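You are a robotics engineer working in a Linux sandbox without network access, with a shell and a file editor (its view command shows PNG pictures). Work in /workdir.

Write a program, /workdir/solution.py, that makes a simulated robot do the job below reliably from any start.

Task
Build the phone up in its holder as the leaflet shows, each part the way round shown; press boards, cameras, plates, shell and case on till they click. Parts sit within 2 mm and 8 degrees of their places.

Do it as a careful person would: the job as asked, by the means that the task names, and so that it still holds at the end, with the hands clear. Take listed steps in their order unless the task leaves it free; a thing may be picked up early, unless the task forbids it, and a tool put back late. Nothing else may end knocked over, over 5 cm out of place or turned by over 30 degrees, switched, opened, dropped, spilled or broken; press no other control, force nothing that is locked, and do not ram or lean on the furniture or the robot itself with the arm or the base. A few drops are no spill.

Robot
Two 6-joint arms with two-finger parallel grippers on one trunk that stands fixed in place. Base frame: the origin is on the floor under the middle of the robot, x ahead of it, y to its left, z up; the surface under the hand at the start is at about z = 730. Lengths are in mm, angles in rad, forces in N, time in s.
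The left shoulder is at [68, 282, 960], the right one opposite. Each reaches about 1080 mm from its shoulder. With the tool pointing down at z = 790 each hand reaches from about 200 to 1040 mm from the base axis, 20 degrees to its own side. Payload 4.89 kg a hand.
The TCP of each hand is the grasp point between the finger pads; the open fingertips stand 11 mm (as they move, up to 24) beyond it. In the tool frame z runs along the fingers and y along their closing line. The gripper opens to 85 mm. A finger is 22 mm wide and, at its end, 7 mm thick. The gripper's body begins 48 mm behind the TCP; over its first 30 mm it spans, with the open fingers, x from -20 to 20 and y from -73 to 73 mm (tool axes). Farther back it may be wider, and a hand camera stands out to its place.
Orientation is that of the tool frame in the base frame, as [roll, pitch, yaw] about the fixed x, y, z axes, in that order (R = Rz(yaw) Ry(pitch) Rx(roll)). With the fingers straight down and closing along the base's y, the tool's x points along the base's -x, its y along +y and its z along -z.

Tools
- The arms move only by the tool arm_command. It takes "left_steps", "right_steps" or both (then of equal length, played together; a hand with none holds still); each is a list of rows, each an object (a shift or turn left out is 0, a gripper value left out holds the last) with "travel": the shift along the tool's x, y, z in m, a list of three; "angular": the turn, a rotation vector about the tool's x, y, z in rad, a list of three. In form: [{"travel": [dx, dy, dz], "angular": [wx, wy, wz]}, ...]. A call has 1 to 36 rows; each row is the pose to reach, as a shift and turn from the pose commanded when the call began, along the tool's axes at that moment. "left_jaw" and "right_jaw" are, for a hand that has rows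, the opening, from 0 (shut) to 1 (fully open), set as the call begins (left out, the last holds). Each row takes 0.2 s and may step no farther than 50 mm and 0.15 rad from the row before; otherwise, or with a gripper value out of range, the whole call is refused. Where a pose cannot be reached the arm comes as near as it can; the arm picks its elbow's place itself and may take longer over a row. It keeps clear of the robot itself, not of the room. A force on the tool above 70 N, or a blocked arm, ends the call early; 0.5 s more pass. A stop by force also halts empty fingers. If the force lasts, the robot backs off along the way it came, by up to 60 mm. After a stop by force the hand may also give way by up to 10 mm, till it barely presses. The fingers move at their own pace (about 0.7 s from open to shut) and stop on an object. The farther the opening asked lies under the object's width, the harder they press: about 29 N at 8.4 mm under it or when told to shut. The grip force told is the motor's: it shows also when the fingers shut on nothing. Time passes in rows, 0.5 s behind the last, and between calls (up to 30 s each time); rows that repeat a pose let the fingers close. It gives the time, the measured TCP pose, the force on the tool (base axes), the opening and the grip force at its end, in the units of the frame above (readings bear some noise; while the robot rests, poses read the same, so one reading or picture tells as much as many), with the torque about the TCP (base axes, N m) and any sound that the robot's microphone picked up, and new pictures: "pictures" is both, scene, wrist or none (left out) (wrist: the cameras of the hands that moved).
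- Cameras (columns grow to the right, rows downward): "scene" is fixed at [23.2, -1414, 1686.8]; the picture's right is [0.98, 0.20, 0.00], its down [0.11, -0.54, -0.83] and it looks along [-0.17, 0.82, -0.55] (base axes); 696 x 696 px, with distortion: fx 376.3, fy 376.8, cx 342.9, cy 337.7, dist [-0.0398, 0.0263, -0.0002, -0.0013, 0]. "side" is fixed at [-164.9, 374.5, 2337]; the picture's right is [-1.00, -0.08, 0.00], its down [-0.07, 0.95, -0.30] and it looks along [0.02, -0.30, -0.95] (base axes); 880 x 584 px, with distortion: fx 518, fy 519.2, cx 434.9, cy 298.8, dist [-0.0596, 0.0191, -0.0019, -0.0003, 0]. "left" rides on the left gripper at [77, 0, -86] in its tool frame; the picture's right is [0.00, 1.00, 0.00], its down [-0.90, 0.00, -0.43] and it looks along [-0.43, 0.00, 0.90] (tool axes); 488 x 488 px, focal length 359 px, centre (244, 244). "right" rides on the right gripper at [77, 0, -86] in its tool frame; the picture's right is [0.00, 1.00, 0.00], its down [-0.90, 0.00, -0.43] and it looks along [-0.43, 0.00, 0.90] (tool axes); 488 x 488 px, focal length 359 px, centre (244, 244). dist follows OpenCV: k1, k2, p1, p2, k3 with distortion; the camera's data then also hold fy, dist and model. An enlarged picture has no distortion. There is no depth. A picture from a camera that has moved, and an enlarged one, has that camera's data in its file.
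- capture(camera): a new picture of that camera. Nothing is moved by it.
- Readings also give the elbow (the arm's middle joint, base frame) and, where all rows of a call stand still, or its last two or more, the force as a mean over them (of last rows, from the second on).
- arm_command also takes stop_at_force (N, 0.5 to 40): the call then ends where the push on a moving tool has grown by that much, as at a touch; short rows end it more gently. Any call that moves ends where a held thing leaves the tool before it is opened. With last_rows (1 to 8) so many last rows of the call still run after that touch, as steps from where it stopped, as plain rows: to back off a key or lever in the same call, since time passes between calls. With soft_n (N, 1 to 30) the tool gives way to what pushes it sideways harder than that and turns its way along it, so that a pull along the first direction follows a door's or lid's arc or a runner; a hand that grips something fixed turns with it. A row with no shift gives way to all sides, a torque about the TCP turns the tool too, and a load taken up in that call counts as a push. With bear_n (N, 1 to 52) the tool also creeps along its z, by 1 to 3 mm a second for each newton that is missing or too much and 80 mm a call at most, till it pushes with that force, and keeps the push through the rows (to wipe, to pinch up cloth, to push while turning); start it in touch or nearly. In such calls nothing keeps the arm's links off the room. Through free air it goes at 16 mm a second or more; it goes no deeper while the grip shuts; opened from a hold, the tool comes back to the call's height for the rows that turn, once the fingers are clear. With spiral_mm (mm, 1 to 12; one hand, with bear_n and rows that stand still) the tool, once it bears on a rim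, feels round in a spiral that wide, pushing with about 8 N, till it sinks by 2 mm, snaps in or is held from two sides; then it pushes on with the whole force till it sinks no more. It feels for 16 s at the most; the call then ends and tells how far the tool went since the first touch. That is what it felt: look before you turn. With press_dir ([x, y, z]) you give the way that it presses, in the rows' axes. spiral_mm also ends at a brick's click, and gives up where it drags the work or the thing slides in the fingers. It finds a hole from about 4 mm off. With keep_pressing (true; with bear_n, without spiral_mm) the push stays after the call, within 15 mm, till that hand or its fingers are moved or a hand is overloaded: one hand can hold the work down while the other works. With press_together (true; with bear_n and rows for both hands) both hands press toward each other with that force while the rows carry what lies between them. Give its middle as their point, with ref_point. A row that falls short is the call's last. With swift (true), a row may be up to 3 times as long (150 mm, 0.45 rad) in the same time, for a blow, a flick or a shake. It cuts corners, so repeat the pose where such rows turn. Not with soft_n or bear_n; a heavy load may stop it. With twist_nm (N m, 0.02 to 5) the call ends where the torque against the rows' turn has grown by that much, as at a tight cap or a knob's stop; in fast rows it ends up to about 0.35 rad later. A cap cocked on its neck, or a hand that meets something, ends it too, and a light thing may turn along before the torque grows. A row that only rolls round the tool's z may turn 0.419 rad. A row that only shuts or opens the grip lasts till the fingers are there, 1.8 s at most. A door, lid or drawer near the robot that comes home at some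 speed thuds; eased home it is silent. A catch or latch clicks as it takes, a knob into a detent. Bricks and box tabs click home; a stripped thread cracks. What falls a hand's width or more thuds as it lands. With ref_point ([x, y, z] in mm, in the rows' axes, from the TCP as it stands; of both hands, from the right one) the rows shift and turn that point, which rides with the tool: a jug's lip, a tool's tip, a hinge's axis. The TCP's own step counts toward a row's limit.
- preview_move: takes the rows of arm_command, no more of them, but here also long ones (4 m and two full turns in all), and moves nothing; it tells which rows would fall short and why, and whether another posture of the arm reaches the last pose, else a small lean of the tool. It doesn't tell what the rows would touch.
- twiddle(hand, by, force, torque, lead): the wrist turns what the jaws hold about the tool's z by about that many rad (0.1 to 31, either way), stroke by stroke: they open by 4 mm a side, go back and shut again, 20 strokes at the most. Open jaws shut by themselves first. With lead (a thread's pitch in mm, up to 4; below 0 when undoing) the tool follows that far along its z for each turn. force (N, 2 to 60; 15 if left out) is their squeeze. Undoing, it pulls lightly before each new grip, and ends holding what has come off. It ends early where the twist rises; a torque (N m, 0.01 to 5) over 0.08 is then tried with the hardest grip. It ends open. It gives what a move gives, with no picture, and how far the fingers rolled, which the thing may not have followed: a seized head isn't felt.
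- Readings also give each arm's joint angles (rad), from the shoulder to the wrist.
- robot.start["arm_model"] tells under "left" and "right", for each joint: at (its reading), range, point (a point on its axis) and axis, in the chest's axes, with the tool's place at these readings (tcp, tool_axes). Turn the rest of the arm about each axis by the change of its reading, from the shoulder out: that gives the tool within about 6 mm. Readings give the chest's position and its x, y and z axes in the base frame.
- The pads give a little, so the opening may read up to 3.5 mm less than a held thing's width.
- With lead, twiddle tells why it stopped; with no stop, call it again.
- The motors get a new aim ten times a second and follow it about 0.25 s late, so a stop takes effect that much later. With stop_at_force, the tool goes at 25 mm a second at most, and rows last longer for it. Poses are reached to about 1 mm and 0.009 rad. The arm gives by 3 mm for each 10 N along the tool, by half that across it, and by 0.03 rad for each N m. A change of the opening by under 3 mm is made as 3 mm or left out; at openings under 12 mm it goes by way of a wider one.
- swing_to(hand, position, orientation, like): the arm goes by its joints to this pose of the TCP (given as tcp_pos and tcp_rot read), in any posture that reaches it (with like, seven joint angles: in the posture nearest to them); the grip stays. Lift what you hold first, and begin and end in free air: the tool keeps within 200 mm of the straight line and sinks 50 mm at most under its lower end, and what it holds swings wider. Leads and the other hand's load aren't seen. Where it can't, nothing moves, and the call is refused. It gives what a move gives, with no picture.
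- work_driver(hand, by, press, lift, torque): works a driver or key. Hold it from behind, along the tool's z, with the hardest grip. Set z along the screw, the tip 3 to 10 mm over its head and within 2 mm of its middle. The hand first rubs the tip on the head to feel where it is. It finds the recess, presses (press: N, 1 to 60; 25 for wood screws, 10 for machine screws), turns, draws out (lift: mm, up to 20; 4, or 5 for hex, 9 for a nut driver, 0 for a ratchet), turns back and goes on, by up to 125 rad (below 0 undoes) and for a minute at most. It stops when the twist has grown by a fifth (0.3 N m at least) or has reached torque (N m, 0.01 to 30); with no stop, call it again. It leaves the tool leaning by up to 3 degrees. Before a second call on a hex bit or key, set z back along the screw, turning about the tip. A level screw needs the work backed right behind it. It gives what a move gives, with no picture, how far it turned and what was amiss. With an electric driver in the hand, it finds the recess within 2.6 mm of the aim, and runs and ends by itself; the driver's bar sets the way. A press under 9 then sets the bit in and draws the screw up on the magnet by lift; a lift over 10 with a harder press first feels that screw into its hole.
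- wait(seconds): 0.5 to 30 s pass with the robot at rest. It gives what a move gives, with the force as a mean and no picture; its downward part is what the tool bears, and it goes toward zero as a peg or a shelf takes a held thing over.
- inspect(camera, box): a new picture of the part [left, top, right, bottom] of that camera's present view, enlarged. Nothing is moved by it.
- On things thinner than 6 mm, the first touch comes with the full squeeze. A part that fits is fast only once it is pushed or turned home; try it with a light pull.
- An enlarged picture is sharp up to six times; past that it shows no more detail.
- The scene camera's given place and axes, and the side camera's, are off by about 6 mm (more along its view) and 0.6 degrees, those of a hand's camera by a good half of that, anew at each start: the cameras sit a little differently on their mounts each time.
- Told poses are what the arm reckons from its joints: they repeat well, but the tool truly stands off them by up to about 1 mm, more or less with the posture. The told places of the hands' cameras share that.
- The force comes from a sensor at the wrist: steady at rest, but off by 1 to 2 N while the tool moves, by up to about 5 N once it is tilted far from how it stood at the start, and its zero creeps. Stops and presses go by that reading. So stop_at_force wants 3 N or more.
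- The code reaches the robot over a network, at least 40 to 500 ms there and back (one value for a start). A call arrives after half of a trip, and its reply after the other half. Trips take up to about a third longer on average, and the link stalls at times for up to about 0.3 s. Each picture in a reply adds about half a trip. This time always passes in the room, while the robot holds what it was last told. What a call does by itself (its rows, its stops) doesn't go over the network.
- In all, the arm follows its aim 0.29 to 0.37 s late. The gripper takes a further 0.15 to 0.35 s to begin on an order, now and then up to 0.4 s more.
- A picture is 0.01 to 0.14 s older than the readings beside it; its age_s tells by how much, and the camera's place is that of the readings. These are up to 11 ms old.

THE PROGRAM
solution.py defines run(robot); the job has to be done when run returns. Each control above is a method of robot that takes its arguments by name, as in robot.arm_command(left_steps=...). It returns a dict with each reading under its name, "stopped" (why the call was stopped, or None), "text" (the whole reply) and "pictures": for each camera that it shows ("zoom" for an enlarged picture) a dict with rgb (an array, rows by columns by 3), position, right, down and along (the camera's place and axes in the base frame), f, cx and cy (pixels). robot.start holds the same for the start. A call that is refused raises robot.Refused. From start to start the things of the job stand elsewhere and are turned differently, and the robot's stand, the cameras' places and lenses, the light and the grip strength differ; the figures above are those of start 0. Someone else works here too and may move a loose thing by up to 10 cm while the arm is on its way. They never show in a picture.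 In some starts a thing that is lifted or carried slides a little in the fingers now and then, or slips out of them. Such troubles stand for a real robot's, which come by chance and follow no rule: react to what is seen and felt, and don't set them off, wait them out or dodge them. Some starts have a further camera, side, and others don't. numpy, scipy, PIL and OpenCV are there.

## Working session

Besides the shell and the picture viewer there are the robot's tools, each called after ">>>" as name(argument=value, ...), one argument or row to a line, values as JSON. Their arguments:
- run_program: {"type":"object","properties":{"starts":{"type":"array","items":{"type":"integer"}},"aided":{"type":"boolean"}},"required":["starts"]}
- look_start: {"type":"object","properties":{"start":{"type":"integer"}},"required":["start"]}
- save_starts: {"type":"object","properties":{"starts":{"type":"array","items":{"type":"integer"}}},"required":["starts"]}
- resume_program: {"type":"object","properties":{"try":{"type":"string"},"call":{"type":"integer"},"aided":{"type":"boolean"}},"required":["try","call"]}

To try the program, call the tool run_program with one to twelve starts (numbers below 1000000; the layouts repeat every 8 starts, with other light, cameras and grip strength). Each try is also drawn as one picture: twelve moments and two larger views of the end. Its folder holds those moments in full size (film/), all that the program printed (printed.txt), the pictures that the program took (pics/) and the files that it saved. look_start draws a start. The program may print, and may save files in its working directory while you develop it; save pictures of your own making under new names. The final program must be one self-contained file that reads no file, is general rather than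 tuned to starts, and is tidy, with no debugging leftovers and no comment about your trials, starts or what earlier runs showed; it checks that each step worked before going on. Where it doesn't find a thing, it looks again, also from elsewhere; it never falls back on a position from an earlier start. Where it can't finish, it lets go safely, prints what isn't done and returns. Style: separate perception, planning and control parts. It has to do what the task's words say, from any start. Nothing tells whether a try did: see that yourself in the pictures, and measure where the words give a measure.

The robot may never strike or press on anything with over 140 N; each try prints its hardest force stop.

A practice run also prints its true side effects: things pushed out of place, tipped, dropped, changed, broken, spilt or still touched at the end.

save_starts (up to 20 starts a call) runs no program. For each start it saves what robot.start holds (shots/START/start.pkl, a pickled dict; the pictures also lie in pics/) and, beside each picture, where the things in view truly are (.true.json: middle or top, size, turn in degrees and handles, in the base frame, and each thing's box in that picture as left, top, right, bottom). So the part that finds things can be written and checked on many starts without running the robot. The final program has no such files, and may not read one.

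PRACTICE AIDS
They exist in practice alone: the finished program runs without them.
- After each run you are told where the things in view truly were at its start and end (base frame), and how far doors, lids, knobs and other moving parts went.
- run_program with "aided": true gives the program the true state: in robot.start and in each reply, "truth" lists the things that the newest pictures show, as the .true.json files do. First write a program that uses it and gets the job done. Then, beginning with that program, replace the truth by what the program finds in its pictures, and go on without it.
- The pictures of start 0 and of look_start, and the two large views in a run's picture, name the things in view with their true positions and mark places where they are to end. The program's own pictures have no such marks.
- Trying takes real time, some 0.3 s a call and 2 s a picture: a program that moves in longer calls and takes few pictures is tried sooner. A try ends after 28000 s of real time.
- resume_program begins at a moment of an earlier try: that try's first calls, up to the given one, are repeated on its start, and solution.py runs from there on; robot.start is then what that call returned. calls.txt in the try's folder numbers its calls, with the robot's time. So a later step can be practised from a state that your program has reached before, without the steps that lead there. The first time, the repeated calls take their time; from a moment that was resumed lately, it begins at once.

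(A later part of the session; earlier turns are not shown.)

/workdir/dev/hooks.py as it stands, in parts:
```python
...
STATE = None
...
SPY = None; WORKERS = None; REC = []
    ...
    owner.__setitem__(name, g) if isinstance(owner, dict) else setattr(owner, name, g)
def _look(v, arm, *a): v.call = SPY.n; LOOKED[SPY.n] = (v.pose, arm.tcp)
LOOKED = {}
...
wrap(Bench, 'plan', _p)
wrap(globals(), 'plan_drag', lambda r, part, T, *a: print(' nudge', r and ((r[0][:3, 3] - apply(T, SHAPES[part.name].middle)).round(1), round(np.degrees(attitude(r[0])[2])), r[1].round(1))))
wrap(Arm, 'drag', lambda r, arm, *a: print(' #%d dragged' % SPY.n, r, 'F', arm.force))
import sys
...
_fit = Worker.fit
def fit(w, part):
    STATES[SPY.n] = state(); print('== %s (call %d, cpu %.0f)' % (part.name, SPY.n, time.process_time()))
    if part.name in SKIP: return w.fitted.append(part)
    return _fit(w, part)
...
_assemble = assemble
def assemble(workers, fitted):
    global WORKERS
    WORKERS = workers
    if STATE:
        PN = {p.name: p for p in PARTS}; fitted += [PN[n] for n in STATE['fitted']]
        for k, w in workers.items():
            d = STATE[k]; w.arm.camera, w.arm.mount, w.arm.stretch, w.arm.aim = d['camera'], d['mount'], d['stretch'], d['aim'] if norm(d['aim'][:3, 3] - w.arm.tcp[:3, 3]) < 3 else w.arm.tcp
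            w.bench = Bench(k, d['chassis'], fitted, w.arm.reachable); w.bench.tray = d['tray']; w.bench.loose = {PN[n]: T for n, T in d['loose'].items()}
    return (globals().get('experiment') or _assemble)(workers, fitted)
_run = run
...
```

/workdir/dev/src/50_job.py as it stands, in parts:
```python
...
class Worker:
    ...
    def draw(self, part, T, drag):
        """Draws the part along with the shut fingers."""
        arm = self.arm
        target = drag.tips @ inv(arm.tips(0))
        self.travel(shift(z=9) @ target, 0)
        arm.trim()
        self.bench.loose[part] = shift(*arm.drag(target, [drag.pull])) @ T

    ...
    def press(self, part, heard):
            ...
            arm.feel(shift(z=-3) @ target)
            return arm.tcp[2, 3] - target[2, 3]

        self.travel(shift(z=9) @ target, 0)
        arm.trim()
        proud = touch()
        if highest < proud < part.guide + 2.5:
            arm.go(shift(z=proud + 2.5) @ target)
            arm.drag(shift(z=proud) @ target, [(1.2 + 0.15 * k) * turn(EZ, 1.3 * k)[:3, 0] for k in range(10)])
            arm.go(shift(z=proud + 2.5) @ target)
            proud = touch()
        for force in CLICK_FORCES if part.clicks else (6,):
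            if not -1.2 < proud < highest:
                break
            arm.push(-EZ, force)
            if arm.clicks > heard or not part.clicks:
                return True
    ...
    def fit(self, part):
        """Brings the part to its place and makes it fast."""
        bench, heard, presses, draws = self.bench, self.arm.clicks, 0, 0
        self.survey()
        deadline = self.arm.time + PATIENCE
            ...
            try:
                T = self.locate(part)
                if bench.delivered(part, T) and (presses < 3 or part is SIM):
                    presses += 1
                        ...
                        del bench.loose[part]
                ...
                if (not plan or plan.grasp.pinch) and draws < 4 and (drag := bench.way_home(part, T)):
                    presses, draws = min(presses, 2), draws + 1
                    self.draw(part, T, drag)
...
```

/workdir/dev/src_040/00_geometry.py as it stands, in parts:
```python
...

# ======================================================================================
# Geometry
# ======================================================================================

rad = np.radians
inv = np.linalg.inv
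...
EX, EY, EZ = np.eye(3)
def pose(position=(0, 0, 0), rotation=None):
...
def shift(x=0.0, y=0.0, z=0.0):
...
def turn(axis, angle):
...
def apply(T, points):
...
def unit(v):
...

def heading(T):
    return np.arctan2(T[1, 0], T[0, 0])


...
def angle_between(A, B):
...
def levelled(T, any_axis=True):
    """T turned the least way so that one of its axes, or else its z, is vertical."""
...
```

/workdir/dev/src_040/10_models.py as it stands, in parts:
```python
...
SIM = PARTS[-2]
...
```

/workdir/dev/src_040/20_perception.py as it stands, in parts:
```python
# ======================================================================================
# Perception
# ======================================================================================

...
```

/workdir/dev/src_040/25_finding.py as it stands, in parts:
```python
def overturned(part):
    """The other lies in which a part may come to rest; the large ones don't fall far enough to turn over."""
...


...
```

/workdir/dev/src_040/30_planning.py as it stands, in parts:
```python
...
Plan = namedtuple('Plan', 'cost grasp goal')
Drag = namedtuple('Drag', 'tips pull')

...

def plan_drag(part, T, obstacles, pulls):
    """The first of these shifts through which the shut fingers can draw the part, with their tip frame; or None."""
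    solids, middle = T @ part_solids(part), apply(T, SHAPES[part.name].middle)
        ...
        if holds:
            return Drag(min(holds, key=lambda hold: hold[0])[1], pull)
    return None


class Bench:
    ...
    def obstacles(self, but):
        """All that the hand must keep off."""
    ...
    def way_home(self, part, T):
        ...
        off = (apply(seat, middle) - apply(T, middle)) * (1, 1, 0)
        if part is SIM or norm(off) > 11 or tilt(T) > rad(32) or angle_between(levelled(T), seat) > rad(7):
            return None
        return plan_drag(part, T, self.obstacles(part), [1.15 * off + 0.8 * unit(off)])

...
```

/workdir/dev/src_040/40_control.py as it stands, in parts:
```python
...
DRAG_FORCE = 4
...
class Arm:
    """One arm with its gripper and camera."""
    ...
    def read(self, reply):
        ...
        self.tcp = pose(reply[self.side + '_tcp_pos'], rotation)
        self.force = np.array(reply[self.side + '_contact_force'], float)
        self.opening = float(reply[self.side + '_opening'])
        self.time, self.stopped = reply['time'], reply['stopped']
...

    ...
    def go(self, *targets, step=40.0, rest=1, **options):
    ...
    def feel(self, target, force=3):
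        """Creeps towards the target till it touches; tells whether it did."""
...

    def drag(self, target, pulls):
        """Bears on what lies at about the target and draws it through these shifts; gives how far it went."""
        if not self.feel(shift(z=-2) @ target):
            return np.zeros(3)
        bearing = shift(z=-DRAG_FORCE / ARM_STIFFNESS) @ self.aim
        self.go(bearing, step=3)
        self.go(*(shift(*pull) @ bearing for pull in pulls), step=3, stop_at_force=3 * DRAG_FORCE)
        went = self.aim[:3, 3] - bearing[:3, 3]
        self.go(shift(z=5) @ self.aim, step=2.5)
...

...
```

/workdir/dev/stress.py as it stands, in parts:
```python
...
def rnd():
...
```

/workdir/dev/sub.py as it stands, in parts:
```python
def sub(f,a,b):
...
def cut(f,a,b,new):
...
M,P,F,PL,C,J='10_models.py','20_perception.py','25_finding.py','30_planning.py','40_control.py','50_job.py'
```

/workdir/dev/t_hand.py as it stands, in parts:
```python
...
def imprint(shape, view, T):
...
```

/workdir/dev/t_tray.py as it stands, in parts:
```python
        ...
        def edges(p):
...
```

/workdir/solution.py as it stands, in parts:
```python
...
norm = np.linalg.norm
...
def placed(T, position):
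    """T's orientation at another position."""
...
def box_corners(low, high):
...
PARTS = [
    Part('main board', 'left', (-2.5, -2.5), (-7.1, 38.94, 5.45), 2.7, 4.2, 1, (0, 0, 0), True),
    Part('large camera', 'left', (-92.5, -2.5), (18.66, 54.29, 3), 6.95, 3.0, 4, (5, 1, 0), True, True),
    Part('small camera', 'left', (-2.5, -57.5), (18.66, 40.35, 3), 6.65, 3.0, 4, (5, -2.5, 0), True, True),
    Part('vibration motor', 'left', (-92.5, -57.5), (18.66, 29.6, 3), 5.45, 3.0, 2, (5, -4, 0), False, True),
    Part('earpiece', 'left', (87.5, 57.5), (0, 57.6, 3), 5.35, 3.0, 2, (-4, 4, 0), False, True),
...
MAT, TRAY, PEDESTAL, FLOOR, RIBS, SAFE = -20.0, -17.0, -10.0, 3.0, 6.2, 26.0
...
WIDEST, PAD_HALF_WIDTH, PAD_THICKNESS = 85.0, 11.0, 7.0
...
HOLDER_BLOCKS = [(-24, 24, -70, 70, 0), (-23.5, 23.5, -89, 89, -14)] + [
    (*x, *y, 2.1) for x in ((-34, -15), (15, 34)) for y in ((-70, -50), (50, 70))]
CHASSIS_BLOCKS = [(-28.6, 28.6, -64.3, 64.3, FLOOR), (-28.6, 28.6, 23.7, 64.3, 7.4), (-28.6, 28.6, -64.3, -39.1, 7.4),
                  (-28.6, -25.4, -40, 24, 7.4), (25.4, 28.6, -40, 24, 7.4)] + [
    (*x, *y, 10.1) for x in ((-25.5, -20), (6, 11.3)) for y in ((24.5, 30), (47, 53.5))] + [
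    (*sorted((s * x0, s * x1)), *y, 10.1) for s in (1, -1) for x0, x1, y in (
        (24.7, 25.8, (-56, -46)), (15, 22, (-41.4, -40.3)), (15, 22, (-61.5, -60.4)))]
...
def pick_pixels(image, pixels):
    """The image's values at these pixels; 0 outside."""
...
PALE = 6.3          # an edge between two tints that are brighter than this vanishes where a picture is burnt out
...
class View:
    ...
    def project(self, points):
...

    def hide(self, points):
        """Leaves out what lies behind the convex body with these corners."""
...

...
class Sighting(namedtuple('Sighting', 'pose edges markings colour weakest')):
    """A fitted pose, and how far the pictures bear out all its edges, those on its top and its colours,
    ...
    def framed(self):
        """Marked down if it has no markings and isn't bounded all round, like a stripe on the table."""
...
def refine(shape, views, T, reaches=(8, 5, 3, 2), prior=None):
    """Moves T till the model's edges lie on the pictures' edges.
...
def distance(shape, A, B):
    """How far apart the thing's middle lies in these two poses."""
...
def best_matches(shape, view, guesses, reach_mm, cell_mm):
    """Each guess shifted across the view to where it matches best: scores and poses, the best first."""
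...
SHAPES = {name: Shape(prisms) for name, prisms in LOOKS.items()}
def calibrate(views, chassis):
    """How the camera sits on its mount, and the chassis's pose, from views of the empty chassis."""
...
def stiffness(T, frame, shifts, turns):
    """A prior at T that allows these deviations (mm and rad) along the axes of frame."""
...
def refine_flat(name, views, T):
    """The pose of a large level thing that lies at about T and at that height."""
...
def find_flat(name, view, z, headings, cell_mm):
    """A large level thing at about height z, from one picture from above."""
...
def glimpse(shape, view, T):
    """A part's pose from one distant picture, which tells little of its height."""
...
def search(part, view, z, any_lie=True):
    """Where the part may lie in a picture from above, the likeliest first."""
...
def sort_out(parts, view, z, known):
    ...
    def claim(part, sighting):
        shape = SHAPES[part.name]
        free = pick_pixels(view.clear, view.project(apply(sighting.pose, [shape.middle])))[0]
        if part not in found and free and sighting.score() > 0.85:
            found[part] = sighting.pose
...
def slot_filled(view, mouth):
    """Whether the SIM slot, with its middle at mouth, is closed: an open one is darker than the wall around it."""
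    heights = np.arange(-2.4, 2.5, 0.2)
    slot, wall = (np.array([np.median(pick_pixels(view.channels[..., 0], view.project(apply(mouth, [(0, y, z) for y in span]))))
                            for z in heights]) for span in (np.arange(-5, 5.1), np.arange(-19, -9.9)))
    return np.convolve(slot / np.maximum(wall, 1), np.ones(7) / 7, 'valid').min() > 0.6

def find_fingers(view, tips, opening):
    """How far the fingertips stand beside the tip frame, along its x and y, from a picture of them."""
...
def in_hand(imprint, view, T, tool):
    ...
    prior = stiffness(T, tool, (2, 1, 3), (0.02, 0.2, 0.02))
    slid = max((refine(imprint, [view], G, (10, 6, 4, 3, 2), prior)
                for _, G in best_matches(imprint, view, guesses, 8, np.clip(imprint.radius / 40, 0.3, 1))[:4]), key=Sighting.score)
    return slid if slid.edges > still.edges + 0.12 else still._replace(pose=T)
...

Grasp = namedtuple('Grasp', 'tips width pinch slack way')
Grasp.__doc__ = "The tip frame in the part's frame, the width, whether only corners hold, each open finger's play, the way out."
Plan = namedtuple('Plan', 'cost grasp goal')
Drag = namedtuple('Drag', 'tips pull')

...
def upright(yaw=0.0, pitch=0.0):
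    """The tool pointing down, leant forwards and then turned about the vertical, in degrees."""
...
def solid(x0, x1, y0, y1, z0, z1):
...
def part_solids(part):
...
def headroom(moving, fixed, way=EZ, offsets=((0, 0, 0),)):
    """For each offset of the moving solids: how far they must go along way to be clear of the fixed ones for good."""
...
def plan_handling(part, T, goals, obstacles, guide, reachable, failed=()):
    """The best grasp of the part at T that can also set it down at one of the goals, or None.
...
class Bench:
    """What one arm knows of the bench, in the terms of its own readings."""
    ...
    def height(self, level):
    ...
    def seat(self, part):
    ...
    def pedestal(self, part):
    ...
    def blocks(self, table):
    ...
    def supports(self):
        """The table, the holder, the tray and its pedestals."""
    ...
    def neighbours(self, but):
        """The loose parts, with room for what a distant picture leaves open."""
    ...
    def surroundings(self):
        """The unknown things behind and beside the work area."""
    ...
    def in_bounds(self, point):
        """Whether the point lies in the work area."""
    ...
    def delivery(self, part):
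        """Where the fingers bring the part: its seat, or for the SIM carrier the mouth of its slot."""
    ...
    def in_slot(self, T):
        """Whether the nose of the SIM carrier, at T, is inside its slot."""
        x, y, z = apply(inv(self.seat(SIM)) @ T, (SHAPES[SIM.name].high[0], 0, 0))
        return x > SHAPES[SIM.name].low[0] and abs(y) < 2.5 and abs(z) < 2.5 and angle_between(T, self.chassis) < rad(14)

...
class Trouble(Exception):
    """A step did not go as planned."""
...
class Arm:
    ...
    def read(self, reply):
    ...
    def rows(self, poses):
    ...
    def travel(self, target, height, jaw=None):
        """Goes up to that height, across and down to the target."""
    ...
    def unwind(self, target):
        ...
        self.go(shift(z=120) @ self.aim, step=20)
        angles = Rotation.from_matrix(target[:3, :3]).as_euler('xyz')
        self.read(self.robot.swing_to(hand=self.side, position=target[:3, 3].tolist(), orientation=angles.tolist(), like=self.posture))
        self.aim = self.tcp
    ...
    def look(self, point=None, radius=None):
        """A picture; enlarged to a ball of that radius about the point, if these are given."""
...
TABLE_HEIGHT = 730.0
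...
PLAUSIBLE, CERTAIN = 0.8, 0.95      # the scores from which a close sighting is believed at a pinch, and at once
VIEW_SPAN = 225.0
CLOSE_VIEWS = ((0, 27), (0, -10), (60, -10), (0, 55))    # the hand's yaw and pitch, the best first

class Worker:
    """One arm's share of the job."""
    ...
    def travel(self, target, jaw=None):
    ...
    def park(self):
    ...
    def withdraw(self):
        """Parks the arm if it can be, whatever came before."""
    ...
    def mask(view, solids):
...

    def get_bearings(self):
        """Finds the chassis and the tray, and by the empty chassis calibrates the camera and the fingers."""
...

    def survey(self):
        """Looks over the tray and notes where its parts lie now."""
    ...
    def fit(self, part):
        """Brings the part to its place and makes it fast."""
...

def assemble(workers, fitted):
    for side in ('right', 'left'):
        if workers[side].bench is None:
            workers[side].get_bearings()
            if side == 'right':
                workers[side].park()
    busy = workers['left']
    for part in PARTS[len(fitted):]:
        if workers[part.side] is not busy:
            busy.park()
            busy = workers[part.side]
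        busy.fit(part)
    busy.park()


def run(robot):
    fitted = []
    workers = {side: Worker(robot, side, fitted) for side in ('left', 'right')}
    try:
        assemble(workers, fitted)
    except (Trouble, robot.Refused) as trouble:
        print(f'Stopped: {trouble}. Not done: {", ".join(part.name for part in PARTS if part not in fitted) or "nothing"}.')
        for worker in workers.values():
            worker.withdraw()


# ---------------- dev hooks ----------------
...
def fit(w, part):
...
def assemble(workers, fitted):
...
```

```bash
cd /workdir && cat dev/stress.py; cat dev/sub.py; cat > dev/t_unused.py <<'EOF'
import ast,sys,collections,re
src=open('/workdir/solution.py').read(); t=ast.parse(src)
loads=collections.Counter(n.id for n in ast.walk(t) if isinstance(n,ast.Name) and isinstance(n.ctx,ast.Load))
attrs=collections.Counter(n.attr for n in ast.walk(t) if isinstance(n,ast.Attribute) and isinstance(n.ctx,ast.Load))
for n in t.body:
    if isinstance(n,(ast.Import,ast.ImportFrom)):
        for a in n.names:
            if not loads[a.asname or a.name]: print('unused import',a.name)
    elif isinstance(n,(ast.FunctionDef,ast.ClassDef)):
        if not loads[n.name] and n.name!='run': print('unused def',n.name)
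        if isinstance(n,ast.ClassDef):
            for m in n.body:
                if isinstance(m,ast.FunctionDef) and not m.name.startswith('__') and not attrs[m.name]: print('unused method',n.name,m.name)
    elif isinstance(n,ast.Assign):
        for x in ast.walk(n):
            if isinstance(x,ast.Name) and isinstance(x.ctx,ast.Store) and not loads[x.id]: print('unused global',x.id)
for n in ast.walk(t):
    if isinstance(n,ast.Attribute) and isinstance(n.ctx,ast.Store) and not attrs[n.attr] and n.attr!='__doc__': print('unused attr',n.attr,n.lineno)
    if isinstance(n,ast.FunctionDef):
        st={x.id for x in ast.walk(n) if isinstance(x,ast.Name) and isinstance(x.ctx,ast.Store)}|{a.arg for a in n.args.args}
        ld={x.id for x in ast.walk(n) if isinstance(x,ast.Name) and isinstance(x.ctx,ast.Load)}
        u=st-ld-{'_','self'}
        if u: print('unused local',n.name,u)
import builtins
defined=set(dir(builtins))|{x.id for x in ast.walk(t) if isinstance(x,ast.Name) and isinstance(x.ctx,ast.Store)}|{x.name for x in ast.walk(t) if isinstance(x,(ast.FunctionDef,ast.ClassDef,ast.ExceptHandler))}|{x.arg for x in ast.walk(t) if isinstance(x,ast.arg)}|{(a.asname or a.name) for x in ast.walk(t) if isinstance(x,(ast.Import,ast.ImportFrom)) for a in x.names}
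print('undefined',set(loads)-defined)
L=src.split('\n'); print('lines',len(L),'>120:',sum(len(l)>120 for l in L),'>130:',[(i+1,len(l)) for i,l in enumerate(L) if len(l)>130])
for i,l in enumerate(L):
    if re.match(r'(def|class) |@',l) and i>2 and not (L[i-1]==L[i-2]=='' or L[i-1].startswith('@') or L[i-2].startswith('#')): print('blank lines',i+1,l[:40])
    if l!=l.rstrip(): print('trailing',i+1)
EOF
python3 dev/build.py; python3 dev/t_unused.py
```

```text
import random
FLIP, DROP, ONLY = (), 0.0, None
RND = None
def rnd():
    global RND
    RND = RND or random.Random(int(SPY.start['left_tcp_pos'][0] * 10) + globals().get('SEED', 0)); return RND
def flip(w, part):
    b = w.bench; w.survey()
    for _ in range(4):
        T = w.locate(part); O = b.obstacles(part)
        plan = plan_handling(part, T, b.clearings(part, [turn(a, s * (np.pi - TIPPING)) for a in (EX, EY) for s in (1, -1)]), O, 6, b.reachable)
        done = plan is not None
        plan = plan or plan_handling(part, T, b.clearings(part, [np.eye(4)]), O, 6, b.reachable)
        _p(plan, b, part, T)
        if plan is None: return
        try:
            held = w.pick(part, T, plan.grasp); w.arm.go(shift(z=6) @ w.arm.aim, step=2, rest=0); w.set_down(part, held, plan.grasp.width, plan.goal)
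            b.loose[part] = placed(b.chassis, np.r_[plan.goal[:2, 3], b.height(MAT)]) if done else plan.goal
        except Trouble as t: print('flip:', t); done = False
        w.let_go(plan.grasp.width)
        if done: return print('-- flipped')
_fit2 = Worker.fit
COUNT = {}
def fit2(w, part):
    global PART
    PART = None
    try:
        if part.name in FLIP: print('== flip', part.name); flip(w, part)
        PART = part; _fit2(w, part)
    except Trouble as t:
        print('GAVE UP', t); w.fitted.append(part); w.bench.loose.pop(part, None); w.withdraw()
Worker.fit = fit2
PART = None
_play = Arm.play
def play(arm, poses, jaw=None, **o):
    if PART and len(arm.load) and len(poses) > 9 and not o and not COUNT.get(PART) and (ONLY is None or PART.name in ONLY) and norm(poses[-1][:2, 3] - arm.aim[:2, 3]) > 30 and rnd().random() < DROP:
        COUNT[PART] = 1; k = rnd().randint(1, len(poses) - 5); width = arm.opening
        if _play(arm, poses[:k]):
            _play(arm, poses[k:k + 3], width + 6); _play(arm, [arm.aim] * 3, width - 6); arm.stopped = 'injected drop'
            print('  DROP at', apply(inv(WORKERS[arm.side].bench.chassis) @ arm.tcp, arm.load.mean(0)).round())
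        return False
    return _play(arm, poses, jaw, **o)
Arm.play = play
OFFSET = 0.0
_sd = Worker.set_down
def sd(w, part, held, width, goal):
    if PART and OFFSET and np.allclose(goal, w.bench.seat(part)) and not COUNT.get((PART, 'o')) and (ONLY is None or PART.name in ONLY) and rnd().random() < OFFSET:
        COUNT[PART, 'o'] = 1; a, r = rnd().uniform(0, 6.28), rnd().uniform(*globals().get('RADIUS', (1.0, 2.2)))
        print('  OFFSET %.1f %.1f' % (r * np.cos(a), r * np.sin(a))); goal = shift(r * np.cos(a), r * np.sin(a), 1.0) @ goal
    return _sd(w, part, held, width, goal)
Worker.set_down = sd
def sub(f,a,b):
    f='/workdir/dev/src/'+f if not f.endswith('hooks.py') else '/workdir/dev/hooks.py'
    s=open(f).read(); assert s.count(a)==1,(f,s.count(a),a); open(f,'w').write(s.replace(a,b))
def cut(f,a,b,new):
    f='/workdir/dev/src/'+f
    s=open(f).read(); i=s.index(a); j=s.index(b,i) if b else len(s); open(f,'w').write(s[:i]+new+s[j:])
M,P,F,PL,C,J='10_models.py','20_perception.py','25_finding.py','30_planning.py','40_control.py','50_job.py'
unused attr force 1377
undefined set()
lines 1967 >120: 34 >130: [(903, 131), (948, 133), (1050, 131), (1202, 137), (1432, 138), (1462, 135), (1639, 131)]
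```

```bash
cd /workdir/dev && cat > /tmp/e.py <<'EOF'
from sub import *
# --- turning drag
sub('00_geometry.py','''def heading(T):''','''def swivel(point, angle):
    """A turn about the vertical through that point."""
    return pose(point) @ turn(EZ, angle) @ pose(-point)


def heading(T):''')
sub(PL,"Drag = namedtuple('Drag', 'tips pull')","Drag = namedtuple('Drag', 'tips motion')")
sub(PL,'''def plan_drag(part, T, obstacles, pulls):
    """The first of these shifts through which the shut fingers can draw the part, with their tip frame; or None."""''',
'''def plan_drag(part, T, obstacles, pulls, spin=0.0):
    """How the shut fingers can draw the part through the first possible of these shifts, turning it by spin; or None."""''')
sub(PL,"return Drag(min(holds, key=lambda hold: hold[0])[1], pull)","return Drag(min(holds, key=lambda hold: hold[0])[1], shift(*pull) @ swivel(middle, spin))")
sub(PL,'''or angle_between(levelled(T), seat) > rad(7):
            return None
        return plan_drag(part, T, self.obstacles(part), [1.15 * off + 0.8 * unit(off)])''',
'''or angle_between(levelled(T), seat) > rad(15):
            return None
        return plan_drag(part, T, self.obstacles(part), [1.15 * off + 0.8 * unit(off)], 1.1 * heading(inv(levelled(T)) @ seat))''')
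sub(C,'''    def drag(self, target, pulls):
        """Bears on what lies at about the target and draws it through these shifts; gives how far it went."""
        if not self.feel(shift(z=-2) @ target):
            return np.zeros(3)''','''    def drag(self, target, motions):
        """Bears on what lies at about the target and draws it through these motions; gives the one that it came to."""
        if not self.feel(shift(z=-2) @ target):
            return np.eye(4)''')
sub(C,'''self.go(*(shift(*pull) @ bearing for pull in pulls), step=3, stop_at_force=3 * DRAG_FORCE)
        went = self.aim[:3, 3] - bearing[:3, 3]''','''self.go(*(motion @ bearing for motion in motions), step=3, stop_at_force=3 * DRAG_FORCE)
        went = self.aim @ inv(bearing)''')
sub(J,"self.bench.loose[part] = shift(*arm.drag(target, [drag.pull])) @ T","self.bench.loose[part] = arm.drag(target, [drag.motion]) @ T")
sub(J,"[(1.2 + 0.15 * k) * turn(EZ, 1.3 * k)[:3, 0] for k in range(10)]","[shift(*(1.2 + 0.15 * k) * turn(EZ, 1.3 * k)[:3, 0]) for k in range(10)]")
sub(J,"(presses < 3 or part is SIM)","(presses < 2 or part is SIM)")
sub(J,"presses, draws = min(presses, 2), draws + 1","presses, draws = min(presses, 1), draws + 1")
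sub('hooks.py',"r[1].round(1))))","(apply(r[1], T[:3, 3]) - T[:3, 3]).round(1), round(np.degrees(heading(r[1])), 1))))")
sub('hooks.py',"print(' #%d dragged' % SPY.n, r, 'F', arm.force))","print(' #%d dragged' % SPY.n, apply(r, arm.tcp[:3, 3]) - arm.tcp[:3, 3], round(np.degrees(heading(r)), 1), 'F', arm.force))")
# --- tidy
sub(C,"        self.force = np.array(reply[self.side + '_contact_force'], float)\n","")
sub('hooks.py',"def _look(v, arm, *a)","_read = Arm.read\ndef read(arm, reply): arm.force = np.array(reply[arm.side + '_contact_force']); _read(arm, reply)\nArm.read = read\ndef _look(v, arm, *a)")
sub(P,'''# Perception
''','''# Perception: fitting a model to pictures
''')
sub(F,"def overturned(part):",'''# ======================================================================================
# Perception: finding the things of the job
# ======================================================================================

def overturned(part):''')
s=open('src/'+P).read(); open('src/'+P,'w').write(s.rstrip('\n')+'\n\n\n')
sub('../stress.py',"goal = shift(r * np.cos(a), r * np.sin(a), 1.0) @ goal","yaw = rnd().choice((-1, 1)) * rnd().uniform(*globals().get('YAW', (0, 0))); print('  yaw %.1f' % yaw); goal = shift(r * np.cos(a), r * np.sin(a), 1.0) @ goal @ turn(EZ, rad(yaw))")
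EOF
PYTHONPATH=. python3 /tmp/e.py && cd .. && python3 dev/build.py && python3 dev/t_unused.py && awk 'length>130 {print FILENAME": "$0}' dev/src/*.py
```

```text
undefined set()
lines 1975 >120: 36 >130: [(912, 131), (957, 133), (1059, 131), (1211, 137), (1440, 138), (1470, 135), (1647, 131)]
dev/src/25_finding.py:                 for _, G in best_matches(imprint, view, guesses, 8, np.clip(imprint.radius / 40, 0.3, 1))[:4]), key=Sighting.score)
dev/src/30_planning.py:     return np.array([solid(p.x - p.sx / 2, p.x + p.sx / 2, p.y - p.sy / 2, p.y + p.sy / 2, p.z0, p.z1 + 0.7 * (p.corner * 2 == p.sx))
dev/src/30_planning.py:             hold[pinch] = (0.15 + 0.03 * depths[pinch]) * (off_centre[pinch] < length / 2 - 1.5) * (rad(15) < abs(pitch) < rad(30))
dev/src/30_planning.py:         before = sum(other == part and distance(SHAPES[part.name], T, P) < 2 and T[2, :3] @ P[2, :3] > 0.94 for other, P in self.sighted)
dev/src/40_control.py:         ends = apply(self.tips(11), box_corners((-PAD_HALF_WIDTH, -12 - self.opening / 2, 0), (PAD_HALF_WIDTH, 12 + self.opening / 2, 0)))
dev/src/40_control.py:         self.read(self.robot.swing_to(hand=self.side, position=target[:3, 3].tolist(), orientation=angles.tolist(), like=self.posture))
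dev/src/50_job.py:         score, self.bench.tray = find_flat('tray', view, self.bench.height(TRAY), heading(chassis) + rad(np.arange(-30, 31, 3)), 4)
```

```bash
cd /workdir && awk 'length>120 {print substr(FILENAME,9,2)": "$0}' dev/src/*.py
```

```text
20:         keep &= (pick_pixels(view.burnt, pixels) == 0) | (np.minimum(self.tints[behind, 0], self.tints[self.owner, 0]) < PALE)
20:     gap = ((seen[0] - expected[0]) / 0.9) ** 2 + ((seen[1] - expected[1]) ** 2 + (seen[2] - expected[2]) ** 2) / 0.55 ** 2
20:     colour = np.prod([tints[kinds == kind].mean() ** (kinds == kind).mean() for kind in np.unique(kinds)]) if len(kinds) else 0.0
25:     return levelled(refine(SHAPES[name], views, T, (12, 8, 5, 3), stiffness(T, np.eye(4), (50, 50, 0.1), (1e-3, 1e-3, 1))).pose)
25:         sightings += [max((glimpse(shape, view, G) for _, G in best_matches(shape, view, guesses, 3 * cell, cell / 2)[:3]),
25:         level = refine(shape, views, flat, (8, 5, 3, 2), stiffness(flat, np.eye(4), (9, 9, 9), (1e-4, 1e-4, 1))).framed()
25:     slot, wall = (np.array([np.median(pick_pixels(view.channels[..., 0], view.project(apply(mouth, [(0, y, z) for y in span]))))
25:     """The pose of a part that has just been gripped at about T, and a copy of its shape with the edges as seen there."""
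25:     imprint.edges, imprint.owner, imprint.fillet = (rows[index[clear]] for rows in (shape.edges, shape.owner, shape.fillet))
25:                 for _, G in best_matches(imprint, view, guesses, 8, np.clip(imprint.radius / 40, 0.3, 1))[:4]), key=Sighting.score)
30: OVERLAP = 1.2           # how far they must reach below a plate; short of that, only a corner of leaning fingers holds it
30: Grasp.__doc__ = "The tip frame in the part's frame, the width, whether only corners hold, each open finger's play, the way out."
30:     return np.array([solid(p.x - p.sx / 2, p.x + p.sx / 2, p.y - p.sy / 2, p.y + p.sy / 2, p.z0, p.z1 + 0.7 * (p.corner * 2 == p.sx))
30:     return solids[norm(np.einsum('kij,kj->ki', solids, inside)[:, :3] - point, axis=1) < 130 + 2 * np.maximum(height, 0)]
30:     """For each closing direction and pitch: the tips' orientation and places (part's frame), width, pinches and costs."""
30:             hold[pinch] = (0.15 + 0.03 * depths[pinch]) * (off_centre[pinch] < length / 2 - 1.5) * (rad(15) < abs(pitch) < rad(30))
30:             cost = 12 * (1 - hold) ** 1.5 + 0.1 * off_centre + 0.02 * np.abs(offsets) + 0.1 * np.abs(bite - wanted - 0.5)
30:     """How the shut fingers can draw the part through the first possible of these shifts, turning it by spin; or None."""
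30:             free = contact > np.max([headroom(hand, here, EZ, spots + share * pull) for share in np.linspace(0, 1, 7)], 0)
30:         fixed = [self.chassis @ solid(-500, 500, -600, 600, MAT - 30, MAT), self.tray @ solid(-x, x, -y, y, MAT - TRAY - 5, 0)]
30:         return np.array([*fixed, *self.blocks(HOLDER_BLOCKS), *(self.pedestal(part) for part in PARTS if part.side == self.side)])
30:         return np.array([*self.supports(), *self.surroundings(), *self.blocks(CHASSIS_BLOCKS), *fitted, *self.neighbours(but)])
30:         before = sum(other == part and distance(SHAPES[part.name], T, P) < 2 and T[2, :3] @ P[2, :3] > 0.94 for other, P in self.sighted)
30:         return x > SHAPES[SIM.name].low[0] and abs(y) < 2.5 and abs(z) < 2.5 and angle_between(T, self.chassis) < rad(14)
30:         return plan_drag(part, T, self.obstacles(part), [1.15 * off + 0.8 * unit(off)], 1.1 * heading(inv(levelled(T)) @ seat))
30:             return plan_handling(part, start, [(self.delivery(part), 0)], obstacles, part.guide, self.reachable, self.failed)
40:     return [placed(turn(np.r_[x[3:5], 0], 1) @ turn(EZ, x[5]) @ upright(), x[:3]) for x in np.linspace(a, b, count + 1)[1:]]
40:         ends = apply(self.tips(11), box_corners((-PAD_HALF_WIDTH, -12 - self.opening / 2, 0), (PAD_HALF_WIDTH, 12 + self.opening / 2, 0)))
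40:         self.read(self.robot.swing_to(hand=self.side, position=target[:3, 3].tolist(), orientation=angles.tolist(), like=self.posture))
50:             views = [self.view(middle, yaw * self.sign, pitch, 200, 72) for yaw, pitch in ((0, 25), (0, -10), (60, 0), (-90, 0))]
50:         score, self.bench.tray = find_flat('tray', view, self.bench.height(TRAY), heading(chassis) + rad(np.arange(-30, 31, 3)), 4)
50:         elsewhere = {part: T for part, T in bench.loose.items() if not pick_pixels(view.clear, view.project([T[:3, 3]]))[0]}
50:                 self.mask(view, [S for other, T in bench.loose.items() if other != part for S in T @ part_solids(other)])
50:                 sightings = [sighting for sighting in search(part, view, spot[2]) if bench.in_bounds(sighting.pose[:3, 3])]
50:         arm.go(shift(z=max(bench.height(14.5) - goal[2, 3] - drop, 7) if goal[2, 3] > bench.height(0) else 7) @ target, step=5)
50:         print(f'Stopped: {trouble}. Not done: {", ".join(part.name for part in PARTS if part not in fitted) or "nothing"}.')
```

```bash
cd /workdir/dev && cat > /tmp/e.py <<'EOF'
from sub import *
sub(P,"        keep &= (pick_pixels(view.burnt, pixels) == 0) | (np.minimum(self.tints[behind, 0], self.tints[self.owner, 0]) < PALE)\n",
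"        darker = np.minimum(self.tints[behind, 0], self.tints[self.owner, 0])\n        keep &= (pick_pixels(view.burnt, pixels) == 0) | (darker < PALE)\n")
sub(P,"""    gap = ((seen[0] - expected[0]) / 0.9) ** 2 + ((seen[1] - expected[1]) ** 2 + (seen[2] - expected[2]) ** 2) / 0.55 ** 2
    return np.exp(-gap)""","""    hue = (seen[1] - expected[1]) ** 2 + (seen[2] - expected[2]) ** 2
    return np.exp(-((seen[0] - expected[0]) / 0.9) ** 2 - hue / 0.55 ** 2)""")
sub(P,"    colour = np.prod([tints[kinds == kind].mean() ** (kinds == kind).mean() for kind in np.unique(kinds)]) if len(kinds) else 0.0\n",
"    faces = [kinds == kind for kind in np.unique(kinds)]\n    colour = np.prod([tints[face].mean() ** face.mean() for face in faces]) if faces else 0.0\n")
sub(F,"    return levelled(refine(SHAPES[name], views, T, (12, 8, 5, 3), stiffness(T, np.eye(4), (50, 50, 0.1), (1e-3, 1e-3, 1))).pose)",
"    prior = stiffness(T, np.eye(4), (50, 50, 0.1), (1e-3, 1e-3, 1))\n    return levelled(refine(SHAPES[name], views, T, (12, 8, 5, 3), prior).pose)")
sub(F,"""        sightings += [max((glimpse(shape, view, G) for _, G in best_matches(shape, view, guesses, 3 * cell, cell / 2)[:3]),
                          key=Sighting.merit)]""","""        matches = best_matches(shape, view, guesses, 3 * cell, cell / 2)[:3]
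        sightings.append(max((glimpse(shape, view, G) for _, G in matches), key=Sighting.merit))""")
sub(F,"        level = refine(shape, views, flat, (8, 5, 3, 2), stiffness(flat, np.eye(4), (9, 9, 9), (1e-4, 1e-4, 1))).framed()",
"        level = refine(shape, views, flat, prior=stiffness(flat, np.eye(4), (9, 9, 9), (1e-4, 1e-4, 1))).framed()")
cut(F,"    heights = np.arange(-2.4, 2.5, 0.2)","    return np.convolve",'''    def brightness(span):
        lines = (apply(mouth, [(0, y, z) for y in span]) for z in np.arange(-2.4, 2.5, 0.2))
        return np.array([np.median(pick_pixels(view.channels[..., 0], view.project(line))) for line in lines])

    slot, wall = brightness(np.arange(-5, 5.1)), brightness(np.arange(-19, -9.9))
''')
sub(F,'"""The pose of a part that has just been gripped at about T, and a copy of its shape with the edges as seen there."""','"""A sighting of a part just gripped at about T, and a copy of its shape with the edges as seen there."""')
sub(F,"    imprint.edges, imprint.owner, imprint.fillet = (rows[index[clear]] for rows in (shape.edges, shape.owner, shape.fillet))",
"    kept = index[clear]\n    imprint.edges, imprint.owner, imprint.fillet = shape.edges[kept], shape.owner[kept], shape.fillet[kept]")
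sub(F,"""    slid = max((refine(imprint, [view], G, (10, 6, 4, 3, 2), prior)
                for _, G in best_matches(imprint, view, guesses, 8, np.clip(imprint.radius / 40, 0.3, 1))[:4]), key=Sighting.score)""",
"""    matches = best_matches(imprint, view, guesses, 8, np.clip(imprint.radius / 40, 0.3, 1))[:4]
    slid = max((refine(imprint, [view], G, (10, 6, 4, 3, 2), prior) for _, G in matches), key=Sighting.score)""")
sub(PL,"# how far they must reach below a plate; short of that, only a corner of leaning fingers holds it","# how far they must reach below a plate; short of that, only their corners pinch it")
sub(PL,'''Grasp = namedtuple('Grasp', 'tips width pinch slack way')
Grasp.__doc__ = "The tip frame in the part's frame, the width, whether only corners hold, each open finger's play, the way out."
''','''Grasp = namedtuple('Grasp', 'tips width pinch slack way')
Grasp.__doc__ = """The tip frame in the part's frame, the width between the pads, whether only their corners hold,
the play of each open finger, and the direction in which the hand comes and goes."""
''')
sub(PL,"""    shape = SHAPES[part.name]
    return np.array([solid(p.x - p.sx / 2, p.x + p.sx / 2, p.y - p.sy / 2, p.y + p.sy / 2, p.z0, p.z1 + 0.7 * (p.corner * 2 == p.sx))
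                     for p in shape.prisms if p.z1 > p.z0])""","""    \"\"\"The part's boxes in its own frame, its body first; a lens bulges above its round barrel.\"\"\"
    return np.array([shift(p.x, p.y) @ solid(-p.sx / 2, p.sx / 2, -p.sy / 2, p.sy / 2, p.z0,
                                             p.z1 + 0.7 * (p.corner * 2 == p.sx))
                     for p in SHAPES[part.name].prisms if p.z1 > p.z0])""")
sub(PL,"    return solids[norm(np.einsum('kij,kj->ki', solids, inside)[:, :3] - point, axis=1) < 130 + 2 * np.maximum(height, 0)]",
"    away = norm(np.einsum('kij,kj->ki', solids, inside)[:, :3] - point, axis=1)\n    return solids[away < 130 + 2 * np.maximum(height, 0)]")
sub(PL,'"""For each closing direction and pitch: the tips\' orientation and places (part\'s frame), width, pinches and costs."""','"""For each closing direction and pitch: orientation and places of the tips on the part, width, pinches, costs."""')
sub(PL,"            hold[pinch] = (0.15 + 0.03 * depths[pinch]) * (off_centre[pinch] < length / 2 - 1.5) * (rad(15) < abs(pitch) < rad(30))\n",
"            catches = (off_centre[pinch] < length / 2 - 1.5) & (rad(15) < abs(pitch) < rad(30))\n            hold[pinch] = (0.15 + 0.03 * depths[pinch]) * catches\n")
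sub(PL,"            cost = 12 * (1 - hold) ** 1.5 + 0.1 * off_centre + 0.02 * np.abs(offsets) + 0.1 * np.abs(bite - wanted - 0.5)\n",
"            cost = 12 * (1 - hold) ** 1.5 + 0.1 * (off_centre + np.abs(bite - wanted - 0.5)) + 0.02 * np.abs(offsets)\n")
sub(PL,"How the shut fingers can draw the part through the first possible of these shifts, turning it by spin; or None.","How the shut fingers can draw the part by the first possible of these shifts and turn it by spin; or None.")
sub(PL,"            free = contact > np.max([headroom(hand, here, EZ, spots + share * pull) for share in np.linspace(0, 1, 7)], 0)\n",
"            on_the_way = [headroom(hand, here, EZ, spots + share * pull) for share in np.linspace(0, 1, 7)]\n            free = contact > np.max(on_the_way, 0)\n")
sub(PL,"""        fixed = [self.chassis @ solid(-500, 500, -600, 600, MAT - 30, MAT), self.tray @ solid(-x, x, -y, y, MAT - TRAY - 5, 0)]
        return np.array([*fixed, *self.blocks(HOLDER_BLOCKS), *(self.pedestal(part) for part in PARTS if part.side == self.side)])""",
"""        table = self.chassis @ solid(-500, 500, -600, 600, MAT - 30, MAT)
        tray = self.tray @ solid(-x, x, -y, y, MAT - TRAY - 5, 0)
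        pedestals = [self.pedestal(part) for part in PARTS if part.side == self.side]
        return np.array([table, tray, *self.blocks(HOLDER_BLOCKS), *pedestals])""")
sub(PL,"        return np.array([*self.supports(), *self.surroundings(), *self.blocks(CHASSIS_BLOCKS), *fitted, *self.neighbours(but)])",
"        phone = [*self.blocks(CHASSIS_BLOCKS), *fitted]\n        return np.array([*self.supports(), *self.surroundings(), *phone, *self.neighbours(but)])")
sub(PL,"        before = sum(other == part and distance(SHAPES[part.name], T, P) < 2 and T[2, :3] @ P[2, :3] > 0.94 for other, P in self.sighted)",
"        before = sum(distance(SHAPES[part.name], T, P) < 2 and T[2, :3] @ P[2, :3] > 0.94\n                     for other, P in self.sighted if other == part)")
sub(PL,"""        x, y, z = apply(inv(self.seat(SIM)) @ T, (SHAPES[SIM.name].high[0], 0, 0))
        return x > SHAPES[SIM.name].low[0] and abs(y)""","""        shape = SHAPES[SIM.name]
        x, y, z = apply(inv(self.seat(SIM)) @ T, (shape.high[0], 0, 0))
        return x > shape.low[0] and abs(y)""")
sub(PL,"        return plan_drag(part, T, self.obstacles(part), [1.15 * off + 0.8 * unit(off)], 1.1 * heading(inv(levelled(T)) @ seat))",
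"        askew = heading(inv(levelled(T)) @ seat)\n        return plan_drag(part, T, self.obstacles(part), [1.15 * off + 0.8 * unit(off)], 1.1 * askew)")
sub(PL,"            return plan_handling(part, start, [(self.delivery(part), 0)], obstacles, part.guide, self.reachable, self.failed)",
"            goals = [(self.delivery(part), 0)]\n            return plan_handling(part, start, goals, obstacles, part.guide, self.reachable, self.failed)")
sub(C,"    return [placed(turn(np.r_[x[3:5], 0], 1) @ turn(EZ, x[5]) @ upright(), x[:3]) for x in np.linspace(a, b, count + 1)[1:]]",
"    return [placed(turn(np.r_[x[3:5], 0], 1) @ turn(EZ, x[5]) @ upright(), x[:3])\n            for x in np.linspace(a, b, count + 1)[1:]]")
sub(C,"        ends = apply(self.tips(11), box_corners((-PAD_HALF_WIDTH, -12 - self.opening / 2, 0), (PAD_HALF_WIDTH, 12 + self.opening / 2, 0)))",
"        corner = np.array([PAD_HALF_WIDTH, 12 + self.opening / 2, 0])\n        ends = apply(self.tips(11), box_corners(-corner, corner))")
sub(C,"""        angles = Rotation.from_matrix(target[:3, :3]).as_euler('xyz')
        self.read(self.robot.swing_to(hand=self.side, position=target[:3, 3].tolist(), orientation=angles.tolist(), like=self.posture))""",
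"""        position, angles = target[:3, 3].tolist(), Rotation.from_matrix(target[:3, :3]).as_euler('xyz').tolist()
        self.read(self.robot.swing_to(hand=self.side, position=position, orientation=angles, like=self.posture))""")
sub(J,"        elsewhere = {part: T for part, T in bench.loose.items() if not pick_pixels(view.clear, view.project([T[:3, 3]]))[0]}",
"        elsewhere = {part: T for part, T in bench.loose.items() if not view.shows(T[:3, 3])}")
sub(F,"""        free = pick_pixels(view.clear, view.project(apply(sighting.pose, [shape.middle])))[0]
        if part not in found and free and sighting.score() > 0.85:""","""        if part not in found and view.shows(apply(sighting.pose, shape.middle)) and sighting.score() > 0.85:""")
sub(P,"    def hide(self, points):",'''    def shows(self, point):
        return bool(pick_pixels(self.clear, self.project([point]))[0])

    def hide(self, points):''')
sub(J,"                self.mask(view, [S for other, T in bench.loose.items() if other != part for S in T @ part_solids(other)])",
"                for other in bench.loose.keys() - {part}:\n                    self.mask(view, bench.loose[other] @ part_solids(other))")
sub(J,"                sightings = [sighting for sighting in search(part, view, spot[2]) if bench.in_bounds(sighting.pose[:3, 3])]\n                yield from (sighting.pose for sighting in sightings[:3] if sighting.score() > enough)",
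"                sightings = [seen for seen in search(part, view, spot[2]) if bench.in_bounds(seen.pose[:3, 3])]\n                yield from (seen.pose for seen in sightings[:3] if seen.score() > enough)")
sub(J,"        arm.go(shift(z=max(bench.height(14.5) - goal[2, 3] - drop, 7) if goal[2, 3] > bench.height(0) else 7) @ target, step=5)",
"        over_walls = bench.height(14.5) - goal[2, 3] - drop if goal[2, 3] > bench.height(0) else 0\n        arm.go(shift(z=max(over_walls, 7)) @ target, step=5)")
# get_bearings in three steps
cut(J,"    def get_bearings(self):","    def survey(self):",'''    def find_chassis(self):
        """Finds the empty chassis, and by it how the camera sits on its mount."""
        arm = self.arm
        for x, y in LOOKOUTS:
            view = self.view(np.array([x, y, TABLE_HEIGHT]), 0, 25, 380)
            score, chassis = find_flat('chassis from afar', view, TABLE_HEIGHT - MAT, rad(np.arange(0, 360, 8)), 3)
            if score < 1:
                continue
            self.bench = Bench(arm.side, chassis, self.fitted, arm.reachable)
            middle = apply(chassis, (0, 0, FLOOR))
            views = [self.view(middle, yaw * self.sign, pitch, 200, 72) for yaw, pitch in CALIBRATION_VIEWS]
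            mount, chassis, quality = calibrate(views, chassis)
            if quality > 0.75:
                arm.mount, self.bench.chassis = mount, chassis
                return
            self.bench = None
        raise Trouble('no empty chassis is to be seen')

    def gauge_fingers(self):
        """Learns where the fingertips stand, by touching the floor of the chassis and by looking at them."""
        arm = self.arm
        floor = self.bench.chassis @ shift(0, -10, FLOOR) @ upright() @ inv(arm.tips(0))
        self.travel(shift(z=8) @ floor, 0)
        if not arm.feel(shift(z=-6) @ floor):
            raise Trouble('the floor of the chassis is not where it was seen')
        arm.go(shift(z=-1.2) @ arm.aim)
        arm.stretch[2] += arm.tcp[2, 3] - floor[2, 3]
        self.travel(shift(z=8) @ floor, 16)
        tips = arm.tcp @ arm.tips(arm.opening)
        arm.stretch[:2] += find_fingers(arm.look(apply(tips, (PAD_HALF_WIDTH, 0, -5)), 18), tips, arm.opening)

    def find_tray(self):
        """Finds the tray on this arm's side, and measures it by two of its corners."""
        bench = self.bench
        headings = heading(bench.chassis) + rad(np.arange(-30, 31, 3))
        x, y = SHAPES['tray'].size[:2] / 2 - 12
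        for ahead, yaw in ((-40, 0), (-90, 20), (10, -20)):
            view = self.view(apply(bench.chassis, (ahead, 190 * self.sign, TRAY)), yaw, 25, 420)
            score, tray = find_flat('tray', view, bench.height(TRAY), headings, 4)
            if score >= 1:
                views = [self.view(apply(tray, (end * x, -self.sign * y, 0)), 0, 25, 200, 36) for end in (1, -1)]
                bench.tray = refine_flat('tray', views, tray)
                return
        raise Trouble(f'the {self.arm.side} tray is not to be seen')

    def get_bearings(self):
        self.find_chassis()
        self.gauge_fingers()
        self.find_tray()

''')
sub(J,"""VIEW_SPAN = 225.0
""","""VIEW_SPAN = 225.0       # how far to either side of the chassis a hand goes to take a picture
LOOKOUTS = ((560, 0), (560, 200), (560, -200), (400, 0))  # the stretches of table that are searched for the chassis
CALIBRATION_VIEWS = ((0, 25), (0, -10), (60, 0), (-90, 0))
""")
cut(J,"def assemble(workers, fitted):",None,'''def assemble(workers, fitted):
    """Fits the parts in their order; one arm works while the other is parked."""
    if workers['left'].bench is None:
        workers['right'].get_bearings()
        workers['right'].park()
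        workers['left'].get_bearings()
    busy = workers['left']
    for part in PARTS[len(fitted):]:
        if workers[part.side] is not busy:
            busy.park()
            busy = workers[part.side]
        busy.fit(part)
    busy.park()


def run(robot):
    fitted = []
    workers = {side: Worker(robot, side, fitted) for side in ('left', 'right')}
    try:
        assemble(workers, fitted)
    except (Trouble, robot.Refused, ValueError) as trouble:
        missing = ', '.join(part.name for part in PARTS if part not in fitted)
        print(f'Stopped: {trouble}. Not done: {missing or "nothing"}.')
        for worker in workers.values():
            worker.withdraw()
''')
EOF
PYTHONPATH=. python3 /tmp/e.py && cd .. && python3 dev/build.py && python3 dev/t_unused.py && awk 'length>120 {print substr(FILENAME,9,2)": "$0}' dev/src/*.py; python3 -c "
import numpy as np
print(issubclass(np.linalg.LinAlgError, ValueError))
import solution as s, importlib.util, glob
ns={}
exec(''.join(open(f).read() for f in sorted(glob.glob('dev/src_040/[0-9]*.py'))), ns)
for p,q in zip(s.PARTS, ns['PARTS']): assert np.allclose(s.part_solids(p), ns['part_solids'](q))
print('ok')"
```

```text
undefined set()
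lines 2017 >120: 0 >130: []
True
ok
```

```bash
cd /workdir/dev && cat > /tmp/e.py <<'EOF'
from sub import *
sub(J,"""    if workers['left'].bench is None:
        workers['right'].get_bearings()
        workers['right'].park()
        workers['left'].get_bearings()
    busy = workers['left']
    for part in PARTS[len(fitted):]:""","""    workers['right'].get_bearings()
    workers['right'].park()
    busy = workers['left']
    busy.get_bearings()
    for part in PARTS:""")
sub(J,"def assemble(workers, fitted):","def assemble(workers):")
sub(J,"        assemble(workers, fitted)","        assemble(workers)")
sub('hooks.py',"def assemble(workers, fitted):\n    global WORKERS\n    WORKERS = workers\n    if STATE:\n","def assemble(workers):\n    global WORKERS\n    WORKERS = workers; fitted = workers['left'].fitted\n    if STATE:\n        Worker.get_bearings = lambda w: None\n")
sub('hooks.py',"return (globals().get('experiment') or _assemble)(workers, fitted)","return globals()['experiment'](workers, fitted) if 'experiment' in globals() else _assemble(workers)")
sub('hooks.py',"def fit(w, part):\n","def fit(w, part):\n    if part in w.fitted: return\n")
EOF
PYTHONPATH=. python3 /tmp/e.py && cd .. && python3 dev/build.py && python3 dev/t_unused.py && python3 dev/build.py hooks.py stress.py "OFFSET=1.0" "RADIUS=(0,1.2)" "YAW=(4,11)" "SKIP=('large camera','small camera','vibration motor','earpiece','loudspeaker','battery','SIM carrier')" CAP=800 && python3 -c "import solution"
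```

```text
undefined set()
lines 2016 >120: 0 >130: []
```

```bash
cd /workdir && python3 dev/build.py hooks.py stress.py "OFFSET=1.0" "RADIUS=(0,1.2)" "YAW=(4,11)" "ONLY=('main board','charging board','board shield','antenna plate','rear shell','bumper case','battery')" CAP=1300 && python3 -c "import solution" && tail -5 solution.py
```

```text
YAW=(4,11)

ONLY=('main board','charging board','board shield','antenna plate','rear shell','bumper case','battery')

CAP=1300
```

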